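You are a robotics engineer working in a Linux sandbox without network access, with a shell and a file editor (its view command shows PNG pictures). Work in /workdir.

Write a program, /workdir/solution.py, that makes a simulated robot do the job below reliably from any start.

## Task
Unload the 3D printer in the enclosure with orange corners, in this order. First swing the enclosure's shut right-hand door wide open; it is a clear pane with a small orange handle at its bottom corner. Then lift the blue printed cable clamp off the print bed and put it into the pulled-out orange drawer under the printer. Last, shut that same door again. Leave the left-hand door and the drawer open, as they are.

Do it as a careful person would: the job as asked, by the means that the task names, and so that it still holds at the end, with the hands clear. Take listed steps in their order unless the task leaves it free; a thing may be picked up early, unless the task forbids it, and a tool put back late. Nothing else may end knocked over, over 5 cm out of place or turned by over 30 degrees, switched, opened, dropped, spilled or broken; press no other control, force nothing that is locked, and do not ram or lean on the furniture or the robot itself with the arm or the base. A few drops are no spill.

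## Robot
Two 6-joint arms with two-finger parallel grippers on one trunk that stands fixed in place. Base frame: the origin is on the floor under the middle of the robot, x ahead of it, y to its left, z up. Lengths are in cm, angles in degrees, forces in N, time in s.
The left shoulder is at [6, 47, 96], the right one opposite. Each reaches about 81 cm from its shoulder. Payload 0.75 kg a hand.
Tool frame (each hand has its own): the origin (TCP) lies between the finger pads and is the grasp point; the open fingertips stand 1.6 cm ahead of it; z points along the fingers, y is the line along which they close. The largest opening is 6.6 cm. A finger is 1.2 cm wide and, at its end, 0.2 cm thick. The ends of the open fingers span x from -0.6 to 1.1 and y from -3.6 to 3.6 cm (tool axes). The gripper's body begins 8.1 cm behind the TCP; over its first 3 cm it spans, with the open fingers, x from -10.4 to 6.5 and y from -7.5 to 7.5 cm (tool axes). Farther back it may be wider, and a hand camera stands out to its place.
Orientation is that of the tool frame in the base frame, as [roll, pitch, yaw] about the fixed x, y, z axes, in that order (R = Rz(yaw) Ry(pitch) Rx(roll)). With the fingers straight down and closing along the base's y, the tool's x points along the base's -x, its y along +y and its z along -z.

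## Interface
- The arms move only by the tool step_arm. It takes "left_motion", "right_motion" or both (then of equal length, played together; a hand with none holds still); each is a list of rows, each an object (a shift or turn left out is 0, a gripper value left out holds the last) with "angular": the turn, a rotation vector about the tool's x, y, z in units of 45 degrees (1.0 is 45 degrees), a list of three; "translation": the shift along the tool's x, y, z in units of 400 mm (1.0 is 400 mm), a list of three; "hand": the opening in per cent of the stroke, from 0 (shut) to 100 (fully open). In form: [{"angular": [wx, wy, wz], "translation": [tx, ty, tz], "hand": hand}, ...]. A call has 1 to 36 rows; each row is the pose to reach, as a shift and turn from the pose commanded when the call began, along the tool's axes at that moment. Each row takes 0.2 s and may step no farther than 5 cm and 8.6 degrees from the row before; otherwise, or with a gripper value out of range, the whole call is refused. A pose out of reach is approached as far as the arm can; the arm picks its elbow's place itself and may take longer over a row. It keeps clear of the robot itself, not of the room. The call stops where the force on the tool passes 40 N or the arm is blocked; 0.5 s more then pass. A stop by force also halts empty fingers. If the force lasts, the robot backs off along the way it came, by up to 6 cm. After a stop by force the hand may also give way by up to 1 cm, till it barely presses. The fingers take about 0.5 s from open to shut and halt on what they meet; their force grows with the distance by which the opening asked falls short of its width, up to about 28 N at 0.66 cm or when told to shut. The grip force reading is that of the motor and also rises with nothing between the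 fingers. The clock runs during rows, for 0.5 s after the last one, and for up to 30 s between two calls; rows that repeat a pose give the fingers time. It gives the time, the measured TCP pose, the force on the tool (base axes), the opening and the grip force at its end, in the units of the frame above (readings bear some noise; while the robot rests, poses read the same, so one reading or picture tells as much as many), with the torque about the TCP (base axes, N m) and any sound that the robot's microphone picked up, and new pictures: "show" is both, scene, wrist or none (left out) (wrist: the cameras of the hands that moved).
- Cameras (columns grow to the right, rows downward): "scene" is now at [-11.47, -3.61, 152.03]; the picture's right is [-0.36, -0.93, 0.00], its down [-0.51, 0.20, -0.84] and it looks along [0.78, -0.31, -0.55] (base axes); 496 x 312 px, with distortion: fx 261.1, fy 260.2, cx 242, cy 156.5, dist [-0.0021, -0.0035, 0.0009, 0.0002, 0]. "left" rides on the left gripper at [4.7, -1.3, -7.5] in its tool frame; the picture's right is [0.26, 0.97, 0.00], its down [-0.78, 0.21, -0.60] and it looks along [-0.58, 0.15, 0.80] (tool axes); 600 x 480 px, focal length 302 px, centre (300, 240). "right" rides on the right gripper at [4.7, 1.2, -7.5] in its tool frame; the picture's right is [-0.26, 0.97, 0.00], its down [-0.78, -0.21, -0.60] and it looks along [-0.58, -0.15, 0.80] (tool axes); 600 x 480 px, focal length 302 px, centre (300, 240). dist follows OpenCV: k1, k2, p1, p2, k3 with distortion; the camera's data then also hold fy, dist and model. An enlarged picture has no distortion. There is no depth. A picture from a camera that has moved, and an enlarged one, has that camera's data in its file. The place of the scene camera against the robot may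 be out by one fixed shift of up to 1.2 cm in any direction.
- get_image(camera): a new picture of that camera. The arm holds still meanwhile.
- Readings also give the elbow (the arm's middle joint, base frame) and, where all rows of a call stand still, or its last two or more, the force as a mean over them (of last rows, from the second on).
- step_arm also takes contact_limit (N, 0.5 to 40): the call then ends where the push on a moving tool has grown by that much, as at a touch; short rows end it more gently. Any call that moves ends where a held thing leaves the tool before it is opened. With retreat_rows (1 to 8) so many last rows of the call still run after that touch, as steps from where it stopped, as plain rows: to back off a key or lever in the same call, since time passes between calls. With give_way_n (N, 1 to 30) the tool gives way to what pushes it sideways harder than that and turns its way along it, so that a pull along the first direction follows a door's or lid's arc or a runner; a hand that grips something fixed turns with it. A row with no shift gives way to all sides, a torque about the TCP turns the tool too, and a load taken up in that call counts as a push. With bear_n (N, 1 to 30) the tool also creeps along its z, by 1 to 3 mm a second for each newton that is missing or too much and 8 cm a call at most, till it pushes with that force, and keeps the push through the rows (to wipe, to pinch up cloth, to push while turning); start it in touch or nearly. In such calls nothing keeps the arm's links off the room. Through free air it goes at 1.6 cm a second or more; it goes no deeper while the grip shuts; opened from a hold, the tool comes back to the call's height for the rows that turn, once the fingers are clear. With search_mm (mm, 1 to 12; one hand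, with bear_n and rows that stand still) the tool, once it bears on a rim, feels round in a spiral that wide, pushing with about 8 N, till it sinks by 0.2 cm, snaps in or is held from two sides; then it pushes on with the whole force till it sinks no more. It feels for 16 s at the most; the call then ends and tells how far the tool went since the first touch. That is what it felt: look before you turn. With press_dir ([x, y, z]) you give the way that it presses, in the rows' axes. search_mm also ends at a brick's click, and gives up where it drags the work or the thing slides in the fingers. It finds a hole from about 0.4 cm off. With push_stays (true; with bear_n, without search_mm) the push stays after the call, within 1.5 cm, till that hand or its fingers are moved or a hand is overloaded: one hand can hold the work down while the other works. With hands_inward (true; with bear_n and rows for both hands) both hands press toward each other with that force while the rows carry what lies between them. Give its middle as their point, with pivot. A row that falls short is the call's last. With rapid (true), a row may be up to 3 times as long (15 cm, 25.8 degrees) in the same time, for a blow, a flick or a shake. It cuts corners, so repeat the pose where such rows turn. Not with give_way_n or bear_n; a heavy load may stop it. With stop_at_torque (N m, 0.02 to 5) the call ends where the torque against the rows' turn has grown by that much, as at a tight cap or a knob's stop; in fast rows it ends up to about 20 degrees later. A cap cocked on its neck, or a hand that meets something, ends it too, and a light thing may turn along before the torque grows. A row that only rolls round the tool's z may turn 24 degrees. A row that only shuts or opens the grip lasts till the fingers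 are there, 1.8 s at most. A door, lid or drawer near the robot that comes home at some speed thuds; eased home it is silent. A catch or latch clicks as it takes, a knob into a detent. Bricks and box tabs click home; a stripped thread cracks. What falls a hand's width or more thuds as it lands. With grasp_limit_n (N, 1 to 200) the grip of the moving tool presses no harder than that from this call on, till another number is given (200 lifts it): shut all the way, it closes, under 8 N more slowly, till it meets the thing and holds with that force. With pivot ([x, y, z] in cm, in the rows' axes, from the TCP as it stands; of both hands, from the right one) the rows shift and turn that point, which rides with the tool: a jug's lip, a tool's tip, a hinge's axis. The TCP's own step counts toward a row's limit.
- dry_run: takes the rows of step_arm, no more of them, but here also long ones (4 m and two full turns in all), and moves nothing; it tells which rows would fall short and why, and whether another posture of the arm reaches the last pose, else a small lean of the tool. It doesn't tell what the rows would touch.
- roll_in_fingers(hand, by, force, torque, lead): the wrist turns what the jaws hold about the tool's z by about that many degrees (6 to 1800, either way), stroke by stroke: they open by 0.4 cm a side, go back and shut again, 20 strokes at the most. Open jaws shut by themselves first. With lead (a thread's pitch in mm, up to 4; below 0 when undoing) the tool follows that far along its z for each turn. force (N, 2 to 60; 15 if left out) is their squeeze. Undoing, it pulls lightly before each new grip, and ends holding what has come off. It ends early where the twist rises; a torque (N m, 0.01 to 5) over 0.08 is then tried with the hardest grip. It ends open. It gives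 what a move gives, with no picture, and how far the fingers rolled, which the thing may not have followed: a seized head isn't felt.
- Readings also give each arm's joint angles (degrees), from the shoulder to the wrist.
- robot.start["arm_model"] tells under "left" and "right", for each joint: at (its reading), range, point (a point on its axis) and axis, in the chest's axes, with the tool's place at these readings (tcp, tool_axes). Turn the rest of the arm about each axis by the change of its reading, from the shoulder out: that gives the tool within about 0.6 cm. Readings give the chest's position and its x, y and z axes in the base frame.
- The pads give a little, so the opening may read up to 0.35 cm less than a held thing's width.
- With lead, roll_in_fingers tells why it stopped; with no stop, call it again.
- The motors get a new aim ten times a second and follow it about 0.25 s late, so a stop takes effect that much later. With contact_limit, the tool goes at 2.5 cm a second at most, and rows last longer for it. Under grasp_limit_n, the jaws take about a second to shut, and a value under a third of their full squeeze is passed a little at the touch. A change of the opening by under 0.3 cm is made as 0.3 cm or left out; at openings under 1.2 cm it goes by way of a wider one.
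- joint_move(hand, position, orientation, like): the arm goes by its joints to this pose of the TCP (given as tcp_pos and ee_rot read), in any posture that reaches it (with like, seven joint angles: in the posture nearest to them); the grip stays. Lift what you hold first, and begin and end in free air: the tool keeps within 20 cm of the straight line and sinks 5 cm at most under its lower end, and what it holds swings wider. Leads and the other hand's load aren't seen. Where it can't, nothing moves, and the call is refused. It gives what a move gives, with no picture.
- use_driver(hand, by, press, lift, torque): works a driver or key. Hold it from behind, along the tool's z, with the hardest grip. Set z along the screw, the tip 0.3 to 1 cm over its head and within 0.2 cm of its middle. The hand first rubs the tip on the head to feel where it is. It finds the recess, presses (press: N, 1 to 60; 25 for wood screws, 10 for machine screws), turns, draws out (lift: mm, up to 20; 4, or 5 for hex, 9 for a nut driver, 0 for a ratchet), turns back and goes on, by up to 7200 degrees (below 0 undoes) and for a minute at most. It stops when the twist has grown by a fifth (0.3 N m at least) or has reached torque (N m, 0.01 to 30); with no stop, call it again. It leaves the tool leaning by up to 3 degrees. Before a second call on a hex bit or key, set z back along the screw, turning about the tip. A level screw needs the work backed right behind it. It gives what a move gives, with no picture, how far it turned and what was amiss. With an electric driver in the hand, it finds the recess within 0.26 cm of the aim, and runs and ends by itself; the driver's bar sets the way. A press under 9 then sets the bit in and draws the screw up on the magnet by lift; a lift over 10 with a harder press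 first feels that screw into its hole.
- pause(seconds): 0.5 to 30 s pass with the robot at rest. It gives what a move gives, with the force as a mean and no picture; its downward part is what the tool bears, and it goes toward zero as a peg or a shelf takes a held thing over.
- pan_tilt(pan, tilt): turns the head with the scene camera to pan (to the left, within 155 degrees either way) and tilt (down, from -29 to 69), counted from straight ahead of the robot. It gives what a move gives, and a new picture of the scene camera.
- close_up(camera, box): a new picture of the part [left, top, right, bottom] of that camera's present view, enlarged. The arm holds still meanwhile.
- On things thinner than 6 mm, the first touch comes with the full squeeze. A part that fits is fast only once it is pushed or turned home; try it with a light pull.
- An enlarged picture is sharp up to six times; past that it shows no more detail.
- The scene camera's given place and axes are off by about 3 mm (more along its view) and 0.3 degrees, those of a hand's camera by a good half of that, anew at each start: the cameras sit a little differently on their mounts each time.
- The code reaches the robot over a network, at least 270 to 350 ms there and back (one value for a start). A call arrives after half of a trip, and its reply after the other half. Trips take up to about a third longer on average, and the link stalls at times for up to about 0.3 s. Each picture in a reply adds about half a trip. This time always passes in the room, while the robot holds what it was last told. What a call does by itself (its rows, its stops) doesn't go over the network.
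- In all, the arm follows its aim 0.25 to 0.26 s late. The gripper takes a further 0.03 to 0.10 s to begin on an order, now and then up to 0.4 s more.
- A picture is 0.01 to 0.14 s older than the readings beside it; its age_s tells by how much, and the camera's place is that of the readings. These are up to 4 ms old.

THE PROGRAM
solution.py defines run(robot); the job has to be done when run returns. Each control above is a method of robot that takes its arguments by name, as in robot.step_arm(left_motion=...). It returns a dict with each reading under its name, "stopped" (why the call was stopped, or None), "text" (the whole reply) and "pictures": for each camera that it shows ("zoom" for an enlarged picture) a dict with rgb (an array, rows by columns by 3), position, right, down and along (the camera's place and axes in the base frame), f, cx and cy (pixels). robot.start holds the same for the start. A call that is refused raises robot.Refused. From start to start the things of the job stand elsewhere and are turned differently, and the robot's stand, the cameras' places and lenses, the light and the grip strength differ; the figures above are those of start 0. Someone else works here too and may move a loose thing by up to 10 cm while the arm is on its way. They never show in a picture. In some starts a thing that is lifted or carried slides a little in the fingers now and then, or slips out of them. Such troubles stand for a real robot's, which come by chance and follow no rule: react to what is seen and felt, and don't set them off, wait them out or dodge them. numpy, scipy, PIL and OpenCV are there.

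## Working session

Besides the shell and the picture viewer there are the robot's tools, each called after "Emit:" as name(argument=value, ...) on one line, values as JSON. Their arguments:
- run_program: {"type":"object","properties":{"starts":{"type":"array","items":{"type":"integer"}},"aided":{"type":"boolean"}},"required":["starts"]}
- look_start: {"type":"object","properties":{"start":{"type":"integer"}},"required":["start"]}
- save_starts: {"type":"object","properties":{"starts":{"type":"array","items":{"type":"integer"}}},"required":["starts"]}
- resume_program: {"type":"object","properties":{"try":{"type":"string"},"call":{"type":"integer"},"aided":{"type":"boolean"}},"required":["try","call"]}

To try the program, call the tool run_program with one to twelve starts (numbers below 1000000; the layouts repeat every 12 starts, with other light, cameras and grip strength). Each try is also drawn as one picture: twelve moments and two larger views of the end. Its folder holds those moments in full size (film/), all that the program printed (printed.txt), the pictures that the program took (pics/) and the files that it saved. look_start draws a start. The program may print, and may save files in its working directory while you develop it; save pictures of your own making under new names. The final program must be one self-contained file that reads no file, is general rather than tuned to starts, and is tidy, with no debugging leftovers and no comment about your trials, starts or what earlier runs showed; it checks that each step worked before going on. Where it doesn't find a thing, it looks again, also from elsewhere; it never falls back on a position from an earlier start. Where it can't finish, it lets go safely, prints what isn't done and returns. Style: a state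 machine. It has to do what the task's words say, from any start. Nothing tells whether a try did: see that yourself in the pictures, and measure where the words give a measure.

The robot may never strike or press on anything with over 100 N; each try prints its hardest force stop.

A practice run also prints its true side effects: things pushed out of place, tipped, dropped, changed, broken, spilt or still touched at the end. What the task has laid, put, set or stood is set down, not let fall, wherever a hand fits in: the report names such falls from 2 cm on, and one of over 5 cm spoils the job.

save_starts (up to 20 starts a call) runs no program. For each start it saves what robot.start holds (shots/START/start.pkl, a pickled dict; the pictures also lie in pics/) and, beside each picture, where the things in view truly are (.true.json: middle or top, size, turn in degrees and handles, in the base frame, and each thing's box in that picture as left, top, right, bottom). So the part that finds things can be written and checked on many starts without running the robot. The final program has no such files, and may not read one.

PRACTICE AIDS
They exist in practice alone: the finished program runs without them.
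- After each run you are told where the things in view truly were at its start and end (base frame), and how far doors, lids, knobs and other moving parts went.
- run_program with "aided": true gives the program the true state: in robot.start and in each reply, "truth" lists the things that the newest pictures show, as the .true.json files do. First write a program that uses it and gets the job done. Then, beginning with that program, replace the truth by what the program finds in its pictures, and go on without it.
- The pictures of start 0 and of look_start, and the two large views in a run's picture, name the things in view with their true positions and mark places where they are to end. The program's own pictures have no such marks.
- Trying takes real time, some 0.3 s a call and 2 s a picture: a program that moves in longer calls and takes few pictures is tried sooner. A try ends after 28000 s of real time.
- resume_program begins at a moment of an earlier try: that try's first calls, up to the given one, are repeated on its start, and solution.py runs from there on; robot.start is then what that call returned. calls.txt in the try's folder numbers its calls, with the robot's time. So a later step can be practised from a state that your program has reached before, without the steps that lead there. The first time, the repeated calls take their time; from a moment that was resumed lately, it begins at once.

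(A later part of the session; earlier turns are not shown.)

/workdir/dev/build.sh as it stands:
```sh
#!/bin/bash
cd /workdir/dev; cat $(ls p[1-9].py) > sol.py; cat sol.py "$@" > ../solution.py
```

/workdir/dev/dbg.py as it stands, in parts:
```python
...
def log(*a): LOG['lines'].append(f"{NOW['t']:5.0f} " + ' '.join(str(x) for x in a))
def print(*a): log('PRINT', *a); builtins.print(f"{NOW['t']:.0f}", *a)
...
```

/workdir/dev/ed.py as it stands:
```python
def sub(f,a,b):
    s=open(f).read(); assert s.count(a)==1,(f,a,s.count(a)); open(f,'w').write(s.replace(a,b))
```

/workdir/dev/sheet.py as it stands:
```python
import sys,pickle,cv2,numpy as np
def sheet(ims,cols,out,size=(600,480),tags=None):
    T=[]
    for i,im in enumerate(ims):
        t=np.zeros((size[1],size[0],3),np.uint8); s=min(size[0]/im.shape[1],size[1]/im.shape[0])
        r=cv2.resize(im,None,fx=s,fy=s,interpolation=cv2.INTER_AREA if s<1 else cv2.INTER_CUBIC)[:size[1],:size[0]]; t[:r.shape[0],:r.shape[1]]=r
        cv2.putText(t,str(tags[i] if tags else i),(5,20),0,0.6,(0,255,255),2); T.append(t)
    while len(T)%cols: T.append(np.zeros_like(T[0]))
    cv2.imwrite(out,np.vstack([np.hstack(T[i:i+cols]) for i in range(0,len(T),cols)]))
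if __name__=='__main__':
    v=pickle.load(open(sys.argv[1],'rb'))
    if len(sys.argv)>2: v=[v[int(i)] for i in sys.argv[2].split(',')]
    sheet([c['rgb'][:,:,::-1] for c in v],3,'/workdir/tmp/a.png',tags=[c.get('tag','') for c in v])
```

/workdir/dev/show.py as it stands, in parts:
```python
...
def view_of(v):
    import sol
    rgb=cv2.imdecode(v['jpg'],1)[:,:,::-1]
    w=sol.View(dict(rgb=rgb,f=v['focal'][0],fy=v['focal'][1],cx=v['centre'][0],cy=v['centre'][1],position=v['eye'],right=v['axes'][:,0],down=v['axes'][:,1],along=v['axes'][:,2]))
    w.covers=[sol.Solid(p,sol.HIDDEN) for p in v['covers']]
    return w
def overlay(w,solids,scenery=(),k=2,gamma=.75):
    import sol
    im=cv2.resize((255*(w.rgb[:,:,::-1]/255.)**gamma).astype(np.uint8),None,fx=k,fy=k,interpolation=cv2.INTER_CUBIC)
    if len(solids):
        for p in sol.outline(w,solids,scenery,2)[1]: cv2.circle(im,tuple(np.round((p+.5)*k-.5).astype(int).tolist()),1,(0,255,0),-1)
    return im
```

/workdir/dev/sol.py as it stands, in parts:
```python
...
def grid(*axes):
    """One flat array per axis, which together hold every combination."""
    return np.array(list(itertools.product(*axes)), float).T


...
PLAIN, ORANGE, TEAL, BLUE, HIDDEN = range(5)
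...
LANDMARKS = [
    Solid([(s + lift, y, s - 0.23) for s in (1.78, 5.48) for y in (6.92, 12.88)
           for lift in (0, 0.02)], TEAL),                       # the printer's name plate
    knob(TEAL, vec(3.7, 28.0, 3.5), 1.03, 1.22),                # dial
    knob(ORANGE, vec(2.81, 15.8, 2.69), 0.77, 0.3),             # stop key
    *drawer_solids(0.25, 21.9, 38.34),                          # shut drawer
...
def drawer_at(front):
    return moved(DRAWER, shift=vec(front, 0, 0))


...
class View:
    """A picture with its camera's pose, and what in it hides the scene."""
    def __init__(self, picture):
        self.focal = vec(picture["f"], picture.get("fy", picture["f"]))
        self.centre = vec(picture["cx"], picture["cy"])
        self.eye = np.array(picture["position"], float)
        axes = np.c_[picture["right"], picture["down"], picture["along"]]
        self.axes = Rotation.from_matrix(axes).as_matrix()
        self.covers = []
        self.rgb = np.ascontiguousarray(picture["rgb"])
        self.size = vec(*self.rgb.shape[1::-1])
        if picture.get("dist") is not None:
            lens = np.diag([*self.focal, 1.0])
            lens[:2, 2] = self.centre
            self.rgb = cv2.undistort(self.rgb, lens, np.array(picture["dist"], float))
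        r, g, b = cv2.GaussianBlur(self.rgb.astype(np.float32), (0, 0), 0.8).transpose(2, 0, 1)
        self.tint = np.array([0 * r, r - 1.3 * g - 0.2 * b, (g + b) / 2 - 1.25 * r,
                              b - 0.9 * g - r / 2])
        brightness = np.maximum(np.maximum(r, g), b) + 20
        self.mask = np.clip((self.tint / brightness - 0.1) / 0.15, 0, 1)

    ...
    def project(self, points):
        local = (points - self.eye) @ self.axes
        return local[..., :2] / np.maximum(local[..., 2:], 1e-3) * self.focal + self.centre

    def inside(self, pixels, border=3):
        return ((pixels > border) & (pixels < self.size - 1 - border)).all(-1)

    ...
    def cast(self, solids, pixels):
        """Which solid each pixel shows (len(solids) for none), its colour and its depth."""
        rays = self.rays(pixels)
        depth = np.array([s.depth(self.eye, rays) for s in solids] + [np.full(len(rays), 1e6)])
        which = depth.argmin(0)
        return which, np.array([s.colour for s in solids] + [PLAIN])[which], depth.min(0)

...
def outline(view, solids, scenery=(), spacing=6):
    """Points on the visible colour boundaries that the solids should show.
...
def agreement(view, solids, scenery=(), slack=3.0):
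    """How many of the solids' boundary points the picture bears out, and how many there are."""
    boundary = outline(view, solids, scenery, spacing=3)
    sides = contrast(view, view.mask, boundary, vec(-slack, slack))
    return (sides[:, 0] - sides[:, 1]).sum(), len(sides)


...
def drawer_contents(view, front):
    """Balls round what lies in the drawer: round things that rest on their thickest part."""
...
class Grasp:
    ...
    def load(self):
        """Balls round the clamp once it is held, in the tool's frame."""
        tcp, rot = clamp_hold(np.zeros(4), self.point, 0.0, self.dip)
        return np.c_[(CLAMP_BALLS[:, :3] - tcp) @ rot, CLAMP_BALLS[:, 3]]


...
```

Emit:
run_program(starts=[31,32,29,24], aided=true)

```text
start 31: the program ran to its end; ended at 311 s after 97 calls; force stops 0; side effects: none; picture: runs/023_start31/film.png
truly, at the start (base frame, cm): orange enclosure right door middle [49.4, 1.1, 114.6], turned to 0.0 degrees (shut 0.0, open 130.0); blue cable clamp middle [60.2, 11.7, 100.5], turned 26.0 degrees; orange tool drawer middle [45.3, 2.6, 84.0], slid to 13.0 (shut 0.0, open 16.0); orange enclosure left door middle [39.1, 37.4, 114.6], turned to 105.0 degrees (shut 0.0, open 130.0); orange enclosure printer stop key middle [52.1, 6.2, 95.8], slid to -0.0 (shut 0.0, open 0.2); orange enclosure printer start key middle [53.6, 6.2, 97.4], slid to -0.0 (shut 0.0, open 0.2); orange enclosure printer dial middle [52.7, 18.4, 96.9], turned to -50.0 degrees (shut -50.0, open 50.0); black enclosure left door middle [44.3, -41.1, 123.0], turned to 99.0 degrees (shut 0.0, open 130.0); hex key middle [41.0, 2.8, 83.3], turned -86.0 degrees; stubby screwdriver middle [47.5, 2.8, 84.7], turned -95.0 degrees; orange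 enclosure power button middle [49.0, 37.7, 97.9], slid to -0.0 (shut 0.0, open 0.3); black enclosure power button middle [53.6, -40.0, 102.6], slid to -0.0 (shut 0.0, open 0.3); textured steel sheet middle [65.2, 9.9, 99.5], turned -90.0 degrees; orange enclosure print bed middle [66.0, 9.9, 98.9], slid to -15.0 (shut -15.0, open 5.0); pink nozzle label middle [56.4, -37.4, 136.6], turned -90.0 degrees
truly, at the end (base frame, cm): orange enclosure right door middle [49.4, 1.1, 114.6], turned to -0.0 degrees (shut 0.0, open 130.0); blue cable clamp middle [41.7, 4.5, 84.4], turned -91.0 degrees; orange tool drawer middle [45.3, 2.6, 84.0], slid to 13.0 (shut 0.0, open 16.0); orange enclosure left door middle [39.1, 37.4, 114.6], turned to 105.0 degrees (shut 0.0, open 130.0); black enclosure left door middle [44.3, -41.1, 123.0], turned to 99.0 degrees (shut 0.0, open 130.0); orange enclosure power button middle [49.0, 37.7, 97.9], slid to -0.0 (shut 0.0, open 0.3); black enclosure power button middle [53.6, -40.0, 102.6], slid to -0.0 (shut 0.0, open 0.3); black enclosure printer dial middle [56.9, -59.8, 101.4], turned to -50.0 degrees (shut -50.0, open 50.0)
truly, parts that move: orange enclosure right door turns from 0 (shut) to 130 (open) degrees: 0 at the start, 0 to 126 on the way, -0 at the end; orange tool drawer slides from 0 (shut) to 160 (open) mm: 130 at the start, 130 to 130 on the way, 130 at the end; orange enclosure left door turns from 0 (shut) to 130 (open) degrees: 105 at the start, 105 to 105 on the way, 105 at the end; orange enclosure printer stop key slides from 0 (shut) to 2 (open) mm: -0 at the start, -0 to -0 on the way, -0 at the end; orange enclosure printer start key slides from 0 (shut) to 2 (open) mm: -0 at the start, -0 to -0 on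 the way, -0 at the end; orange enclosure printer dial turns from -50 (shut) to 50 (open) degrees: -50 at the start, -50 to -50 on the way, -50 at the end; black enclosure left door turns from 0 (shut) to 130 (open) degrees: 99 at the start, 99 to 99 on the way, 99 at the end; orange enclosure power button slides from 0 (shut) to 3 (open) mm: -0 at the start, -0 to -0 on the way, -0 at the end
172 Setback in STOW_CLAMP: the left arm stopped in row 9 (left hand): the held thing left the tool; the commanded pose is now the measured one
310 Done: the clamp is in the drawer and the door is shut.

start 32: the program ran to its end; ended at 183 s after 78 calls; force stops 0; side effects: none; picture: runs/023_start32/film.png
truly, at the start (base frame, cm): orange enclosure right door middle [44.4, -13.9, 114.6], turned to 0.0 degrees (shut 0.0, open 130.0); blue cable clamp middle [58.7, -0.5, 100.5], turned 58.0 degrees; orange tool drawer middle [40.3, -12.4, 84.0], slid to 13.0 (shut 0.0, open 16.0); orange enclosure left door middle [34.1, 22.4, 114.6], turned to 105.0 degrees (shut 0.0, open 130.0); black enclosure left door middle [39.3, -56.1, 123.0], turned to 99.0 degrees (shut 0.0, open 130.0); orange enclosure power button middle [44.0, 22.7, 97.9], slid to -0.0 (shut 0.0, open 0.3); black enclosure power button middle [48.6, -55.0, 102.6], slid to -0.0 (shut 0.0, open 0.3); hex key middle [36.0, -12.2, 83.3], turned -86.0 degrees; pink nozzle label middle [51.4, -52.4, 136.6], turned -90.0 degrees; stubby screwdriver middle [42.5, -12.2, 84.7], turned -95.0 degrees; orange enclosure printer dial middle [47.7, 3.4, 96.9], turned to -50.0 degrees (shut -50.0, open 50.0); textured steel sheet middle [60.2, -5.1, 99.5], turned -90.0 degrees; orange enclosure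 print bed middle [61.0, -5.1, 98.9], slid to -15.0 (shut -15.0, open 5.0); filament feed tube middle [70.3, -20.2, 129.8]; orange enclosure print head middle [70.8, -12.8, 125.2], slid to 7.8 (shut -11.0, open 11.0)
truly, at the end (base frame, cm): orange enclosure right door middle [36.2, -31.5, 114.6], turned to 130.0 degrees (shut 0.0, open 130.0); blue cable clamp middle [64.5, 2.7, 100.5], turned 53.0 degrees; orange tool drawer middle [40.3, -12.4, 84.0], slid to 13.0 (shut 0.0, open 16.0); black enclosure left door middle [39.3, -56.1, 123.0], turned to 99.0 degrees (shut 0.0, open 130.0); orange enclosure left door middle [34.1, 22.4, 114.6], turned to 105.0 degrees (shut 0.0, open 130.0); black enclosure power button middle [48.6, -55.0, 102.6], slid to -0.0 (shut 0.0, open 0.3); orange enclosure power button middle [44.0, 22.7, 97.9], slid to -0.0 (shut 0.0, open 0.3); black enclosure printer dial middle [51.8, -74.8, 101.4], turned to -50.0 degrees (shut -50.0, open 50.0); print spatula middle [52.3, -51.1, 85.2], turned -90.0 degrees; yellow pliers middle [60.0, -51.4, 92.1], turned -90.0 degrees
truly, parts that move: orange enclosure right door turns from 0 (shut) to 130 (open) degrees: 0 at the start, 0 to 130 on the way, 130 at the end; orange tool drawer slides from 0 (shut) to 160 (open) mm: 130 at the start, 130 to 130 on the way, 130 at the end; orange enclosure left door turns from 0 (shut) to 130 (open) degrees: 105 at the start, 105 to 105 on the way, 105 at the end; black enclosure left door turns from 0 (shut) to 130 (open) degrees: 99 at the start, 99 to 99 on the way, 99 at the end; orange enclosure power button slides from 0 (shut) to 3 (open) mm: -0 at the start, -0 to -0 on the way, -0 at the end; black enclosure power button slides from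 0 (shut) to 3 (open) mm: -0 at the start, -0 to -0 on the way, -0 at the end; orange enclosure printer dial turns from -50 (shut) to 50 (open) degrees: -50 at the start, -50 to -50 on the way, -50 at the end; orange enclosure print bed slides from -150 (shut) to 50 (open) mm: -150 at the start, -150 to -150 on the way, -150 at the end
140 Setback in PICK_CLAMP: the clamp is no longer where it was
160 Setback in PICK_CLAMP: neither hand can get at the clamp
160 Setback in PICK_CLAMP: neither hand can get at the clamp
160 Setback in PICK_CLAMP: neither hand can get at the clamp
160 Setback in PICK_CLAMP: neither hand can get at the clamp
160 Setback in PICK_CLAMP: neither hand can get at the clamp
160 Setback in PICK_CLAMP: neither hand can get at the clamp
160 Not done: stowing the clamp, shutting the door

start 29: the program ran to its end; ended at 246 s after 94 calls; force stops 0; side effects: none; picture: runs/023_start29/film.png
truly, at the start (base frame, cm): orange enclosure right door middle [49.4, -8.9, 114.6], turned to 0.0 degrees (shut 0.0, open 130.0); blue cable clamp middle [55.9, 6.4, 100.5], turned -127.0 degrees; orange tool drawer middle [45.3, -7.4, 84.0], slid to 13.0 (shut 0.0, open 16.0); orange enclosure left door middle [39.1, 27.4, 114.6], turned to 105.0 degrees (shut 0.0, open 130.0); orange enclosure power button middle [49.0, 27.7, 97.9], slid to -0.0 (shut 0.0, open 0.3); hex key middle [41.0, -7.2, 83.3], turned -86.0 degrees; black enclosure left door middle [44.3, -51.1, 123.0], turned to 99.0 degrees (shut 0.0, open 130.0); stubby screwdriver middle [47.5, -7.2, 84.7], turned -95.0 degrees; orange enclosure printer dial middle [52.7, 8.4, 96.9], turned to -50.0 degrees (shut -50.0, open 50.0); black enclosure power button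 middle [53.6, -50.0, 102.6], slid to -0.0 (shut 0.0, open 0.3); textured steel sheet middle [65.2, -0.1, 99.5], turned -90.0 degrees; orange enclosure print bed middle [66.0, -0.1, 98.9], slid to -15.0 (shut -15.0, open 5.0); pink nozzle label middle [56.4, -47.4, 136.6], turned -90.0 degrees
truly, at the end (base frame, cm): orange enclosure right door middle [49.4, -8.9, 114.6], turned to 0.0 degrees (shut 0.0, open 130.0); blue cable clamp middle [45.7, -11.8, 84.0], turned 156.0 degrees; orange tool drawer middle [46.2, -7.4, 84.0], slid to 12.11 (shut 0.0, open 16.0); black enclosure left door middle [44.3, -51.1, 123.0], turned to 99.0 degrees (shut 0.0, open 130.0); orange enclosure left door middle [39.1, 27.4, 114.6], turned to 105.0 degrees (shut 0.0, open 130.0); black enclosure power button middle [53.6, -50.0, 102.6], slid to -0.0 (shut 0.0, open 0.3); orange enclosure power button middle [49.0, 27.7, 97.9], slid to -0.0 (shut 0.0, open 0.3); black enclosure printer dial middle [56.9, -69.8, 101.4], turned to -50.0 degrees (shut -50.0, open 50.0)
truly, parts that move: orange enclosure right door turns from 0 (shut) to 130 (open) degrees: 0 at the start, 0 to 128.5 on the way, 0 at the end; orange tool drawer slides from 0 (shut) to 160 (open) mm: 130 at the start, 121.1 to 130 on the way, 121.1 at the end; orange enclosure left door turns from 0 (shut) to 130 (open) degrees: 105 at the start, 105 to 105 on the way, 105 at the end; orange enclosure power button slides from 0 (shut) to 3 (open) mm: -0 at the start, -0 to -0 on the way, -0 at the end; black enclosure left door turns from 0 (shut) to 130 (open) degrees: 99 at the start, 99 to 99 on the way, 99 at the end; orange enclosure printer dial turns from -50 (shut) to 50 (open) degrees: -50 at the start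, -50 to -50 on the way, -50 at the end; black enclosure power button slides from 0 (shut) to 3 (open) mm: -0 at the start, -0 to -0 on the way, -0 at the end; orange enclosure print bed slides from -150 (shut) to 50 (open) mm: -150 at the start, -150 to -150 on the way, -150 at the end
246 Done: the clamp is in the drawer and the door is shut.

start 24: the program ran to its end; ended at 343 s after 134 calls; force stops 0; side effects: none; picture: runs/023_start24/film.png
truly, at the start (base frame, cm): orange enclosure right door middle [54.4, -8.9, 114.6], turned to 0.0 degrees (shut 0.0, open 130.0); blue cable clamp middle [63.0, 4.1, 100.5], turned -105.0 degrees; orange tool drawer middle [50.3, -7.4, 84.0], slid to 13.0 (shut 0.0, open 16.0); orange enclosure left door middle [44.1, 27.4, 114.6], turned to 105.0 degrees (shut 0.0, open 130.0); orange enclosure power button middle [54.0, 27.7, 97.9], slid to -0.0 (shut 0.0, open 0.3); black enclosure left door middle [49.3, -51.1, 123.0], turned to 99.0 degrees (shut 0.0, open 130.0); hex key middle [46.0, -7.2, 83.3], turned -86.0 degrees; stubby screwdriver middle [52.5, -7.2, 84.7], turned -95.0 degrees
truly, at the end (base frame, cm): orange enclosure right door middle [54.4, -8.9, 114.6], turned to 0.0 degrees (shut 0.0, open 130.0); blue cable clamp middle [46.2, -3.5, 84.4], turned -92.0 degrees; orange tool drawer middle [50.1, -7.4, 84.0], slid to 13.22 (shut 0.0, open 16.0); black enclosure left door middle [49.3, -51.1, 123.0], turned to 99.0 degrees (shut 0.0, open 130.0); orange enclosure left door middle [44.1, 27.4, 114.6], turned to 105.0 degrees (shut 0.0, open 130.0); black enclosure power button middle [58.6, -50.0, 102.6], slid to -0.0 (shut 0.0, open 0.3); orange enclosure power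 button middle [54.0, 27.7, 97.9], slid to -0.0 (shut 0.0, open 0.3)
truly, parts that move: orange enclosure right door turns from 0 (shut) to 130 (open) degrees: 0 at the start, 0 to 129 on the way, 0 at the end; orange tool drawer slides from 0 (shut) to 160 (open) mm: 130 at the start, 130 to 132.2 on the way, 132.2 at the end; orange enclosure left door turns from 0 (shut) to 130 (open) degrees: 105 at the start, 105 to 105 on the way, 105 at the end; orange enclosure power button slides from 0 (shut) to 3 (open) mm: -0 at the start, -0 to -0 on the way, -0 at the end; black enclosure left door turns from 0 (shut) to 130 (open) degrees: 99 at the start, 99 to 99 on the way, 99 at the end; orange enclosure printer stop key slides from 0 (shut) to 2 (open) mm: -0 at the start, -0 to -0 on the way, -0 at the end; orange enclosure printer start key slides from 0 (shut) to 2 (open) mm: -0 at the start, -0 to -0 on the way, -0 at the end; orange enclosure printer dial turns from -50 (shut) to 50 (open) degrees: -50 at the start, -50 to -50 on the way, -50 at the end
120 Setback in PICK_CLAMP: the clamp is no longer where it was
159 Setback in PICK_CLAMP: the fingers have missed the clamp
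200 Setback in PICK_CLAMP: the fingers have missed the clamp
342 Done: the clamp is in the drawer and the door is shut.
```

```bash
cd /workdir/runs; for s in 31 24 29; do echo "--- $s"; grep -E "==|grasp.*score [-0-9]|grip 0|PRINT|MOVED|place|SOUND" 023_start$s/log.txt | grep -v -- "-inf" | sed -n '/FIND_CLAMP/,/SWING_BACK/p' | cut -c1-170; done
```

```text
--- 31
  130 == FIND_CLAMP  TRUE clamp [10.8 21.3  7.5] yaw 116 tilt 0 door 126.0
  130 == PICK_CLAMP  TRUE clamp [10.8 21.3  7.5] yaw 116 tilt 0 door 126.0
  130   grasp left score 6.3 gap 1.8 skew 52 dip 56 [-2.9  0.   0.8] 0.1
  130   place [ -6.32  12.    -9.9  -72.  ] score 4.0 gap 1.5 dip 56 tilt 0 cpu 2.4
  159   grip 0 -> 1.48 
  162 == STOW_CLAMP  TRUE clamp [ 9.4 21.  12.8] yaw 83 tilt 0 door 126.0
  172 PRINT Setback in STOW_CLAMP: the left arm stopped in row 9 (left hand): the held thing left the tool; the commanded pose is now the measured one
  172 == RECOVER  TRUE clamp [-7.8 12.3 -8.6] yaw -11 tilt 5 door 126.0
  191 == FIND_CLAMP  TRUE clamp [-7.7 14.1 -8.6] yaw -1 tilt 5 door 126.0
  191 == SWING_BACK  TRUE clamp [-7.7 14.1 -8.6] yaw -1 tilt 5 door 126.0
--- 24
  101 == FIND_CLAMP  TRUE clamp [ 8.6 23.7  7.5] yaw -15 tilt 0 door 128.5
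  101 == PICK_CLAMP  TRUE clamp [ 8.6 23.7  7.5] yaw -15 tilt 0 door 128.5
  101   grasp left score 4.2 gap 1.9 skew 0 dip 34 [-2.9  0.   0.8] 0.1
  101   grasp right score 2.8 gap 2.7 skew 36 dip 20 [-2.9  0.   0.8] 0.0
  101   place [ -6.37  12.    -9.9  -72.  ] score 3.3 gap 1.6 dip 56 tilt 22 cpu 0.9
  120 PRINT Setback in PICK_CLAMP: the clamp is no longer where it was
  120 == RECOVER  TRUE clamp [ 9.9 18.1  7.5] yaw -18 tilt 0 door 128.5
  137 == FIND_CLAMP  TRUE clamp [ 9.9 18.1  7.5] yaw -18 tilt 0 door 128.5
  137 == PICK_CLAMP  TRUE clamp [ 9.9 18.1  7.5] yaw -18 tilt 0 door 128.5
  137   grasp left score 4.1 gap 2.7 skew 0 dip 28 [-2.9  0.   0.8] 0.0
  137   grasp right score 3.2 gap 2.7 skew 28 dip 24 [-2.9  0.   0.8] 0.0
  137   place [ -6.38  12.75  -9.9  -72.  ] score 3.1 gap 1.5 dip 56 tilt 28 cpu 0.9
  159   grip 0 -> 0.0 
  159 PRINT Setback in PICK_CLAMP: the fingers have missed the clamp
  159 == RECOVER  TRUE clamp [10.2 18.3  7.5] yaw -25 tilt 0 door 128.5
  176 == FIND_CLAMP  TRUE clamp [10.2 18.3  7.5] yaw -25 tilt 0 door 128.5
  176 == PICK_CLAMP  TRUE clamp [10.2 18.3  7.5] yaw -25 tilt 0 door 128.5
  176   grasp left score 4.0 gap 2.1 skew 4 dip 30 [-2.9  0.   0.8] 0.0
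  176   grasp right score 5.7 gap 2.7 skew 52 dip 32 [-2.9  0.   0.8] 0.0
  176   place [-6.38 12.75 -9.9  72.  ] score 3.2 gap 1.6 dip 56 tilt 24 cpu 2.5
  200   grip 0 -> 0.0 
  200 PRINT Setback in PICK_CLAMP: the fingers have missed the clamp
  200 == RECOVER  TRUE clamp [11.9 18.4  7.5] yaw -84 tilt 0 door 128.5
  215 == FIND_CLAMP  TRUE clamp [11.9 18.4  7.5] yaw -84 tilt 0 door 128.5
  215 == PICK_CLAMP  TRUE clamp [11.9 18.4  7.5] yaw -84 tilt 0 door 128.5
  215   grasp right score 4.3 gap 0.6 skew -56 dip 30 [-2.9  0.   0.8] 0.0
  215   place [-6.38 12.75 -9.9  72.  ] score 3.2 gap 1.6 dip 56 tilt 26 cpu 2.2
  239   grip 0 -> 1.47 
  242 == STOW_CLAMP  TRUE clamp [10.1 17.2 11.5] yaw -45 tilt 3 door 128.5
  257   r p=[-6.83 10.99 -3.38] miss=[ 0.11 -0.04 -0.02] e=86 up=1 trim=[-0.1  -0.12 -0.08] F=[5. 4. 6.] w=1.47  MOVED orange tool drawer 13.0 -> 13.04
  260   r p=[-7.13  9.69 -6.6 ] miss=[ 0.21 -0.12  0.4 ] e=91 up=1 trim=[-0.1  -0.12 -0.08] F=[4. 1. 8.] w=1.5 T MOVED orange tool drawer 13.04 -> 13.22 MOVED hex key [46
  265 == FIND_CLAMP  TRUE clamp [-8.2 14.7 -8.6] yaw -7 tilt 5 door 128.5
  274 == SWING_BACK  TRUE clamp [-8.2 16.1 -8.6] yaw -2 tilt 5 door 128.5
--- 29
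  106 == FIND_CLAMP  TRUE clamp [ 6.5 26.   7.5] yaw -37 tilt 0 door 128.5
  106 == PICK_CLAMP  TRUE clamp [ 6.5 26.   7.5] yaw -37 tilt 0 door 128.5
  106   grasp left score 6.0 gap 2.1 skew 52 dip 42 [-2.9  0.   0.8] 0.1
  106   grasp right score 5.3 gap 2.7 skew 56 dip 22 [-2.9  0.   0.8] 0.0
  106   place [ -2.55   8.25  -9.9  -56.  ] score -0.5 gap 0.7 dip 48 tilt 6 cpu 0.0
  135   grip 0 -> 2.83 
  138 == STOW_CLAMP  TRUE clamp [ 5.6 26.1 12.4] yaw -20 tilt 1 door 128.5
  153   l p=[-3.84 10.82 -6.8 ] miss=[ 0.51 -0.09  0.22] e=56 up=1 trim=[ 0.21 -0.29  0.48] F=[ 5. -6. 12.] w=2.79 T MOVED orange tool drawer 12.22 -> 12.12 MOVED stubby 
  156   grip 3.8 -> 3.78  MOVED stubby screwdriver [48.5 -7.2 84.7] -> [49.  -6.9 84.7]
  158 == FIND_CLAMP  TRUE clamp [-3.7  7.8 -9. ] yaw 246 tilt 0 door 128.5
  171 == SWING_BACK  TRUE clamp [-3.7  7.8 -9. ] yaw 246 tilt 0 door 128.5
```

```bash
cd /workdir/dev; ./build.sh dbg.py; grep -A8 "== FIND_CLAMP" ../runs/023_start29/log.txt | head -8 | cut -c1-150; grep -A14 "== STOW" ../runs/023_start29/log.txt | cut -c1-170; cat > c4.py <<'E'
import sys,glob,pickle,cv2,numpy as np
from sol import *
from show import view_of
from sheet import sheet
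ims=[];tags=[]
for f in sorted(sum((glob.glob(f'../runs/{p}/log.pkl') for p in sys.argv[1:]),[])):
    L=pickle.load(open(f,'rb')); ls=L['lines']
    k=next((i for i,l in enumerate(ls) if '== PICK_CLAMP' in l),None)
    if k is None: continue
    w=ls[k-1].split(); V=view_of(L['views'][int(w[2])]); front=float(w[3]); B=drawer_contents(V,front)
    im=(255*(V.rgb[:,:,::-1]/255.)**.7).astype(np.uint8).copy()
    for b in B:
        p=V.project(b[:3]); cv2.circle(im,tuple(p.round().astype(int).tolist()),int(b[3]*V.focal[0]/np.linalg.norm(b[:3]-V.eye)),(0,255,0),1)
    ims.append(im); tags.append(f[8:-8]+f' n={len(B)} big={(B[:,3]>.6).sum()}')
n=len(ims); sheet(ims,2 if n<3 else 4 if n<13 else 6,'../tmp/a.png',size=(496,312) if n<3 else (330,208) if n<13 else (260,164),tags=tags)
E
python c4.py 023_*
```

```text
  106 == FIND_CLAMP  TRUE clamp [ 6.5 26.   7.5] yaw -37 tilt 0 door 128.5
  106   sightings 15 [array([ 6.21, 26.13,  6.5 ])]
  106   fit 16 [ 0.24 -0.14 -0.    0.    0.    2.8 ] 93 0.72
  106   clamp [  6.21  26.13   6.5  140.  ] -> [  6.45  25.99   6.5  142.8 ] overlap 0.86 -> 0.95  TRUE clamp [ 6.5 26.   7.5] yaw -37 tilt 0 door 128
  106   setting 17 -6.05
  106 == PICK_CLAMP  TRUE clamp [ 6.5 26.   7.5] yaw -37 tilt 0 door 128.5
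  106   grasp left score 6.0 gap 2.1 skew 52 dip 42 [-2.9  0.   0.8] 0.1
  106   grasp right score 5.3 gap 2.7 skew 56 dip 22 [-2.9  0.   0.8] 0.0
  138 == STOW_CLAMP  TRUE clamp [ 5.6 26.1 12.4] yaw -20 tilt 1 door 128.5
  138   route 6 len 39 gap 0.4 cpu 0.2
  143   l p=[-4.18 11.11 -0.32] miss=[ 0.06  0.35 -0.45] e=54 up=1 trim=[ 0.02 -0.17  0.94] F=[ 3. -6.  6.] w=2.83 
  143   fit 24 [ 0.03  0.1   0.04  0.1  -0.24  0.03] 23 0.31
  143   fit 25 [ 0.02  0.09  0.03  0.12 -0.37  0.19] 23 0.31
  145   l p=[-4.22 10.61  0.18] miss=[ 0.02 -0.15  0.04] e=51 up=1 trim=[ 0.   -0.02  0.89] F=[-16.  24.  -3.] w=2.83 
  147   l p=[-4.09 10.93 -4.99] miss=[0.15 0.17 0.37] e=57 up=1 trim=[-0.15 -0.19  0.52] F=[ 5. -6.  7.] w=2.81 
  149   l p=[-4.06 11.01 -5.45] miss=[ 0.18  0.25 -0.09] e=57 up=1 trim=[-0.34 -0.44  0.6 ] F=[ 6. -4.  7.] w=2.81 
  150   l p=[-4.56 10.68 -5.43] miss=[-0.32 -0.08 -0.07] e=57 up=0 trim=[-0.03 -0.36  0.61] F=[ 2. -2. -4.] w=2.79 
  151   l p=[-4.48 10.68 -5.24] miss=[-0.24 -0.08  0.12] e=56 up=0 trim=[ 0.21 -0.29  0.48] F=[-4.  6. -3.] w=2.79 
  153   l p=[-3.84 10.82 -6.8 ] miss=[ 0.51 -0.09  0.22] e=56 up=1 trim=[ 0.21 -0.29  0.48] F=[ 5. -6. 12.] w=2.79 T MOVED orange tool drawer 12.22 -> 12.12 MOVED stubby 
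  156   grip 3.8 -> 3.78  MOVED stubby screwdriver [48.5 -7.2 84.7] -> [49.  -6.9 84.7]
  158   l p=[-4.13 10.79 -1.12] miss=[ 0.21 -0.12 -0.6 ] e=52 up=0 trim=[-0.02 -0.15  0.67] F=[-0.  0. -8.] w=3.78 
  158 == FIND_CLAMP  TRUE clamp [-3.7  7.8 -9. ] yaw 246 tilt 0 door 128.5
  158   route 11 len 190 gap 2.0 cpu 0.2
```

View /workdir/tmp/a.png

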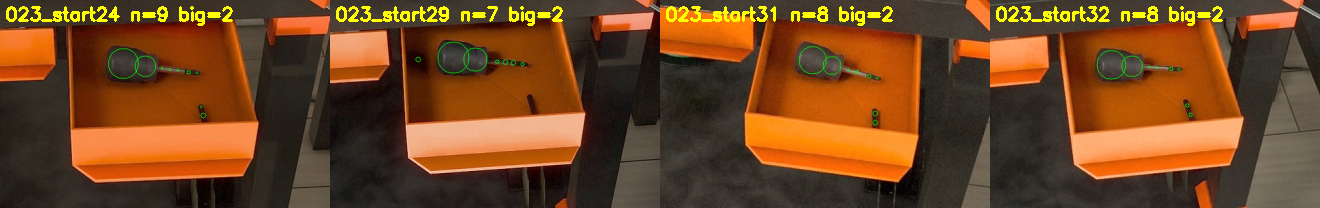

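```bash
cd /workdir/dev; cat > c5.py <<'E'
import sys,glob,pickle,cv2,numpy as np
from sol import *
from show import view_of
np.set_printoptions(precision=0,suppress=True,linewidth=200)
for f in sorted(sum((glob.glob(f'../runs/{p}/log.pkl') for p in sys.argv[1:]),[])):
    L=pickle.load(open(f,'rb')); ls=L['lines']
    k=next((i for i,l in enumerate(ls) if '== PICK_CLAMP' in l),None)
    w=ls[k-1].split(); V=view_of(L['views'][int(w[2])])
    px=V.project(np.array([(-12.8,y,-7.5) for y in range(6,19)])).round().astype(int)
    S=np.arange(-17,-6,.15); sc=np.array([agreement(V,drawer_at(s),LANDMARKS,4) for s in S])
    good=np.abs(S+12.8)<1
    print(f[8:-8],w[3],'face',np.median(V.rgb[px[:,1],px[:,0]],0),'mask %.2f'%V.mask[ORANGE,px[:,1],px[:,0]].mean(),'true',sc[good][sc[good,0].argmax()],'other',sc[~good][sc[~good,0].argmax()],S[~good][sc[~good,0].argmax()].round(1))
E
python c5.py 017_* 018_* 019_* 023_*
```

```text
017_start0 -13.01 face [254. 118.  55.] mask 1.00 true [182. 246.] other [126. 252.] -13.9
017_start4 -12.72 face [249. 132.  76.] mask 0.82 true [140. 186.] other [ 72. 140.] -7.3
017_start5 -12.87 face [255. 129.  65.] mask 1.00 true [163. 240.] other [127. 246.] -13.9
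017_start6 -12.88 face [247. 105.  43.] mask 1.00 true [185. 239.] other [124. 246.] -13.9
017_start7 -12.81 face [255. 142.  62.] mask 0.64 true [149. 220.] other [115. 174.] -7.0
017_start8 -12.74 face [222.  79.   0.] mask 1.00 true [217. 231.] other [121. 194.] -16.0
018_start1 -12.73 face [235.  89.   3.] mask 1.00 true [164. 184.] other [ 79. 206.] -16.6
018_start10 -12.75 face [254.  99.  19.] mask 1.00 true [154. 183.] other [ 72. 198.] -17.0
018_start11 -12.95 face [235. 135.  76.] mask 0.50 true [167. 230.] other [130. 180.] -7.4
018_start2 -12.74 face [254. 107.  30.] mask 1.00 true [209. 234.] other [120. 243.] -13.9
018_start3 -12.84 face [254. 108.  31.] mask 1.00 true [211. 241.] other [121. 248.] -13.9
018_start9 -12.75 face [234.  95.  33.] mask 1.00 true [165. 185.] other [ 83. 200.] -17.0
019_start11 -12.95 face [237. 137.  78.] mask 0.49 true [161. 230.] other [129. 180.] -7.4
019_start12 -13.06 face [255. 138.  77.] mask 0.77 true [129. 236.] other [106. 251.] -13.9
019_start14 -12.86 face [250. 131.  70.] mask 0.95 true [161. 242.] other [118. 249.] -13.9
019_start15 -12.86 face [231. 108.  51.] mask 1.00 true [172. 238.] other [121. 245.] -13.9
019_start17 -12.75 face [254. 119.  55.] mask 1.00 true [175. 242.] other [118. 251.] -14.0
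019_start18 -13.09 face [255. 146.  82.] mask 0.49 true [143. 234.] other [128. 240.] -13.9
019_start19 -12.86 face [223.  84.   1.] mask 1.00 true [206. 226.] other [124. 235.] -13.9
019_start20 -13.03 face [246. 129.  71.] mask 0.90 true [166. 231.] other [108. 238.] -13.9
023_start24 -12.87 face [249. 106.  41.] mask 1.00 true [179. 242.] other [125. 251.] -13.9
023_start29 -6.05 face [238. 135.  82.] mask 0.53 true [ 79. 231.] other [123. 175.] -6.1
023_start31 -12.82 face [255. 116.   8.] mask 1.00 true [196. 228.] other [121. 237.] -14.0
023_start32 -12.92 face [254. 144.  78.] mask 0.55 true [163. 228.] other [115. 175.] -7.1
```

```bash
cd /workdir/dev; cp sol.py sol_old.py; python - <<'E'
from ed import sub
sub('p2.py',"""        self.tint = np.array([0 * r, r - 1.3 * g - 0.2 * b, (g + b) / 2 - 1.25 * r,
                              b - 0.9 * g - r / 2])
""","""        glare = 1.2 * np.maximum(r - 190, 0)    # brightly lit orange looks washed out
        self.tint = np.array([0 * r, r + glare - 1.3 * g - 0.2 * b, (g + b) / 2 - 1.25 * r,
                              b - 0.9 * g - r / 2])
""")
E
./build.sh dbg.py; python c5.py 017_* 018_* 019_* 023_* | cut -d' ' -f1,2,7-; python - <<'E'
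import pickle,cv2,numpy as np,sol,sol_old
from sheet import sheet
ims=[]
for n in (134,114,137,138):
    p=pickle.load(open(f'../shots/{n}/start.pkl','rb'))['pictures']['scene']
    ims+=[p['rgb'][:,:,::-1].copy()]+[np.dstack([(m.View(p).mask[1]*255).astype(np.uint8)]*3) for m in (sol_old,sol)]
sheet(ims,3,'../tmp/a.png',size=(400,252),tags=['']*12)
E
```

```text
017_start0 -13.01 55.] mask 1.00 true [182. 246.] other [126. 252.] -13.9
017_start4 -12.72 76.] mask 1.00 true [144. 186.] other [ 62. 200.] -16.8
017_start5 -12.87 65.] mask 1.00 true [177. 240.] other [136. 246.] -13.9
017_start6 -12.88 43.] mask 1.00 true [185. 239.] other [124. 246.] -13.9
017_start7 -12.81 62.] mask 1.00 true [171. 224.] other [122. 238.] -14.0
017_start8 -12.74   0.] mask 1.00 true [217. 231.] other [121. 194.] -16.0
018_start1 -12.73   3.] mask 1.00 true [164. 184.] other [ 79. 206.] -16.6
018_start10 -12.75  19.] mask 1.00 true [154. 183.] other [ 72. 198.] -17.0
018_start11 -12.95 76.] mask 1.00 true [190. 230.] other [119. 237.] -13.9
018_start2 -12.74 30.] mask 1.00 true [210. 234.] other [121. 243.] -13.9
018_start3 -12.84 31.] mask 1.00 true [212. 241.] other [121. 248.] -13.9
018_start9 -12.75  33.] mask 1.00 true [165. 185.] other [ 83. 200.] -17.0
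019_start11 -12.95 78.] mask 1.00 true [184. 230.] other [117. 239.] -14.0
019_start12 -13.06 77.] mask 1.00 true [148. 245.] other [121. 251.] -13.9
019_start14 -12.86 70.] mask 1.00 true [178. 242.] other [129. 249.] -13.9
019_start15 -12.86 51.] mask 1.00 true [175. 238.] other [125. 245.] -13.9
019_start17 -12.75 55.] mask 1.00 true [182. 242.] other [125. 251.] -14.0
019_start18 -13.09 82.] mask 1.00 true [165. 234.] other [138. 240.] -13.9
019_start19 -12.86   1.] mask 1.00 true [206. 226.] other [124. 235.] -13.9
019_start20 -13.03 71.] mask 1.00 true [181. 231.] other [118. 238.] -13.9
023_start24 -12.87 41.] mask 1.00 true [180. 242.] other [125. 251.] -13.9
023_start29 -6.05 82.] mask 1.00 true [106. 231.] other [ 86. 221.] -11.5
023_start31 -12.82  8.] mask 1.00 true [196. 228.] other [121. 237.] -14.0
023_start32 -12.92 78.] mask 1.00 true [188. 228.] other [111. 198.] -16.6
```

View /workdir/tmp/a.png

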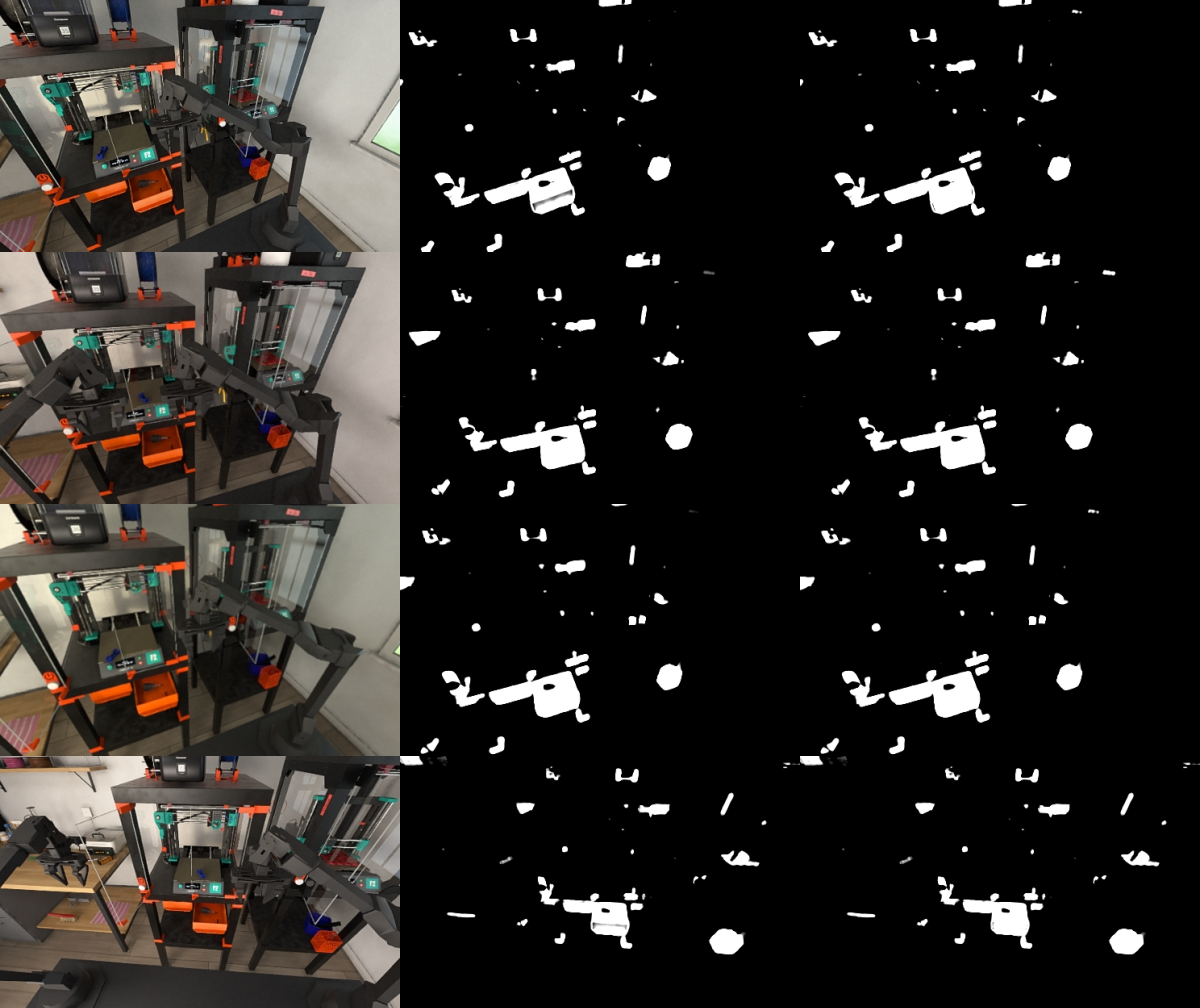

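```bash
cd /workdir/dev; head -12 ../runs/023_start29/log.txt | cut -c1-140; python - <<'E'
import cv2,numpy as np
from sol import *
from show import *
L=load('23:29'); V=view_of(L['views'][17])
a=overlay(V,drawer_at(-12.75),LANDMARKS,k=1,gamma=1); m=np.dstack([(V.mask[1]*255).astype(np.uint8)]*3)
for p in outline(V,drawer_at(-12.75),LANDMARKS,3)[1]: cv2.circle(m,tuple(p.round().astype(int).tolist()),0,(0,0,255),-1)
W=view_of(L['views'][2]); b=overlay(W,LANDMARKS,(),k=1,gamma=1)
cv2.imwrite('../tmp/a.png',np.vstack([np.hstack([a,m]),np.hstack([b,np.dstack([(W.mask[1]*255).astype(np.uint8)]*3)])]))
E
```

```text
    0 == SURVEY 
    0   fit 0 [-0.24  0.51  0.1   0.    0.    0.17] 67 0.77
    2   setting 1 103.92
    2   route 2 len 35 gap 5.2 cpu 0.0
    6   l p=[-30.31  67.04  18.94] miss=[0.05 0.07 0.03] e=115 up=0 trim=[-0.05 -0.07 -0.03] F=[ 6.  2. 10.] w=6.59 
    6   route 7 len 95 gap 3.2 cpu 0.1
   11   r p=[-30.65 -27.15  18.93] miss=[-0.01 -0.12  0.02] e=115 up=0 trim=[ 0.01  0.12 -0.02] F=[ 8.  1. 11.] w=6.59 
   11   fit 2 [-0.31 -0.09  0.17  0.   -0.01 -0.2 ] 131 0.71
   11   setting 3 103.91
   11   setting 4 -6.81
   11   setting 5 0.4
   11   fit 6 [ 0.    0.    0.01 -0.    0.   -0.15] 47 0.9
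```

View /workdir/tmp/a.png

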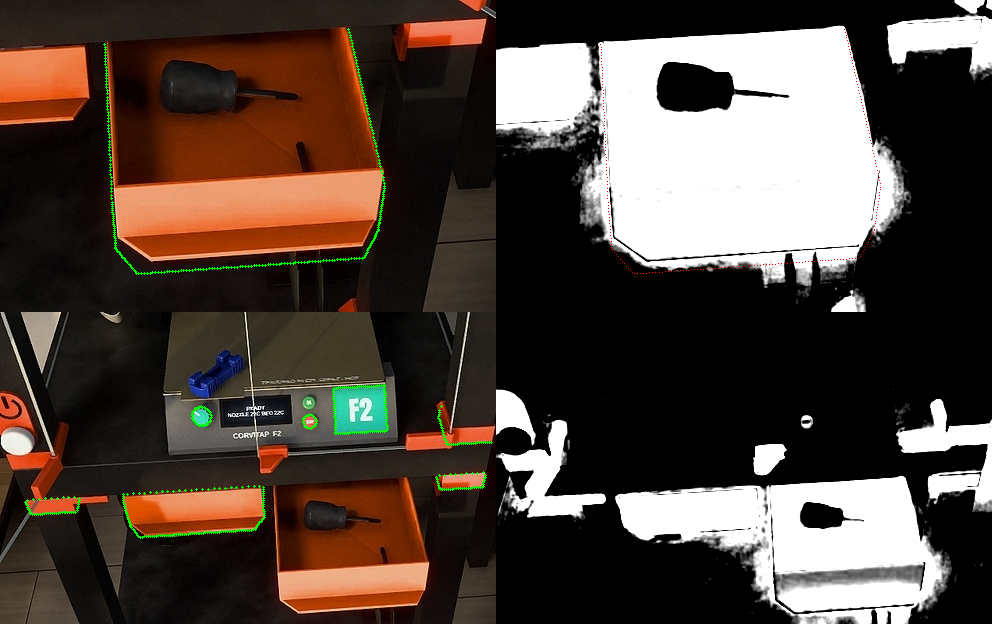

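```bash
cd /workdir/dev; cat > c6.py <<'E'
import sys,glob,pickle,cv2,numpy as np
from sol import *
from show import view_of
np.set_printoptions(precision=0,suppress=True,linewidth=200)
P=[];N=[];W=[]
def inout(V,solids,scen):
    im=cv2.GaussianBlur(V.rgb.astype(np.float32),(0,0),.8)
    r,c=grid(range(0,im.shape[0],2),range(0,im.shape[1],2)); px=np.c_[c,r]
    col=V.cast(solids+scen+V.covers,px)[1].reshape(len(range(0,im.shape[0],2)),-1); o=(col==ORANGE).astype(np.uint8); sub=im[::2,::2]
    return sub,o
for f in sorted(glob.glob('../runs/01[7-9]*/log.pkl')+glob.glob('../runs/02[3-9]*/log.pkl')):
    L=pickle.load(open(f,'rb'))
    for k in (2,4):
        V=view_of(L['views'][k]); im=cv2.GaussianBlur(V.rgb.astype(np.float32),(0,0),.8)
        def at(pts):
            px=V.project(np.array(pts,float)); px=px[V.inside(px)].round().astype(int); return im[px[:,1],px[:,0]]
        P.append(at([(-12.75,y,z) for y in range(6,19,2) for z in (-6.3,-7,-8,-9)]+[(.25,y,z) for y in range(24,37,2) for z in (-6.5,-7.5,-8.5)]+[(-14,y,-10) for y in range(7,18,2)]))
        N.append(at([(x,y,z) for x in (-12.75,) for y in (3.2,2.6,21.4,22) for z in (-7,-8,-9)]+[(-15.8,y,-10) for y in range(6,19,2)]))
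for n in range(100,140):
    p=pickle.load(open(f'../shots/{n}/start.pkl','rb'))['pictures']['scene']; im=cv2.GaussianBlur(p['rgb'].astype(np.float32),(0,0),.8).reshape(-1,3)
    W.append(im[::7])
P,N,W=map(np.concatenate,(P,N,W)); pickle.dump((P,N,W),open('../tmp/col.pkl','wb'))
img=np.full((520,1040,3),255,np.uint8)
for X,c in ((W,(170,170,170)),(N,(255,0,0)),(P,(0,100,255))):
    for r,g,b in X:
        if r>g>=b-3: cv2.circle(img,(int(r*4),int(519-(r-g)/(r+20)*600)),0 if X is W else 1,c,-1)
for v in np.arange(0,.9,.1): cv2.putText(img,'%.1f'%v,(0,int(519-v*600)),0,.4,(0,0,0))
for v in range(0,256,25): cv2.putText(img,str(v),(v*4,12),0,.4,(0,0,0))
cv2.imwrite('../tmp/a.png',img)
E
python c6.py
```

```text
(no output)
```

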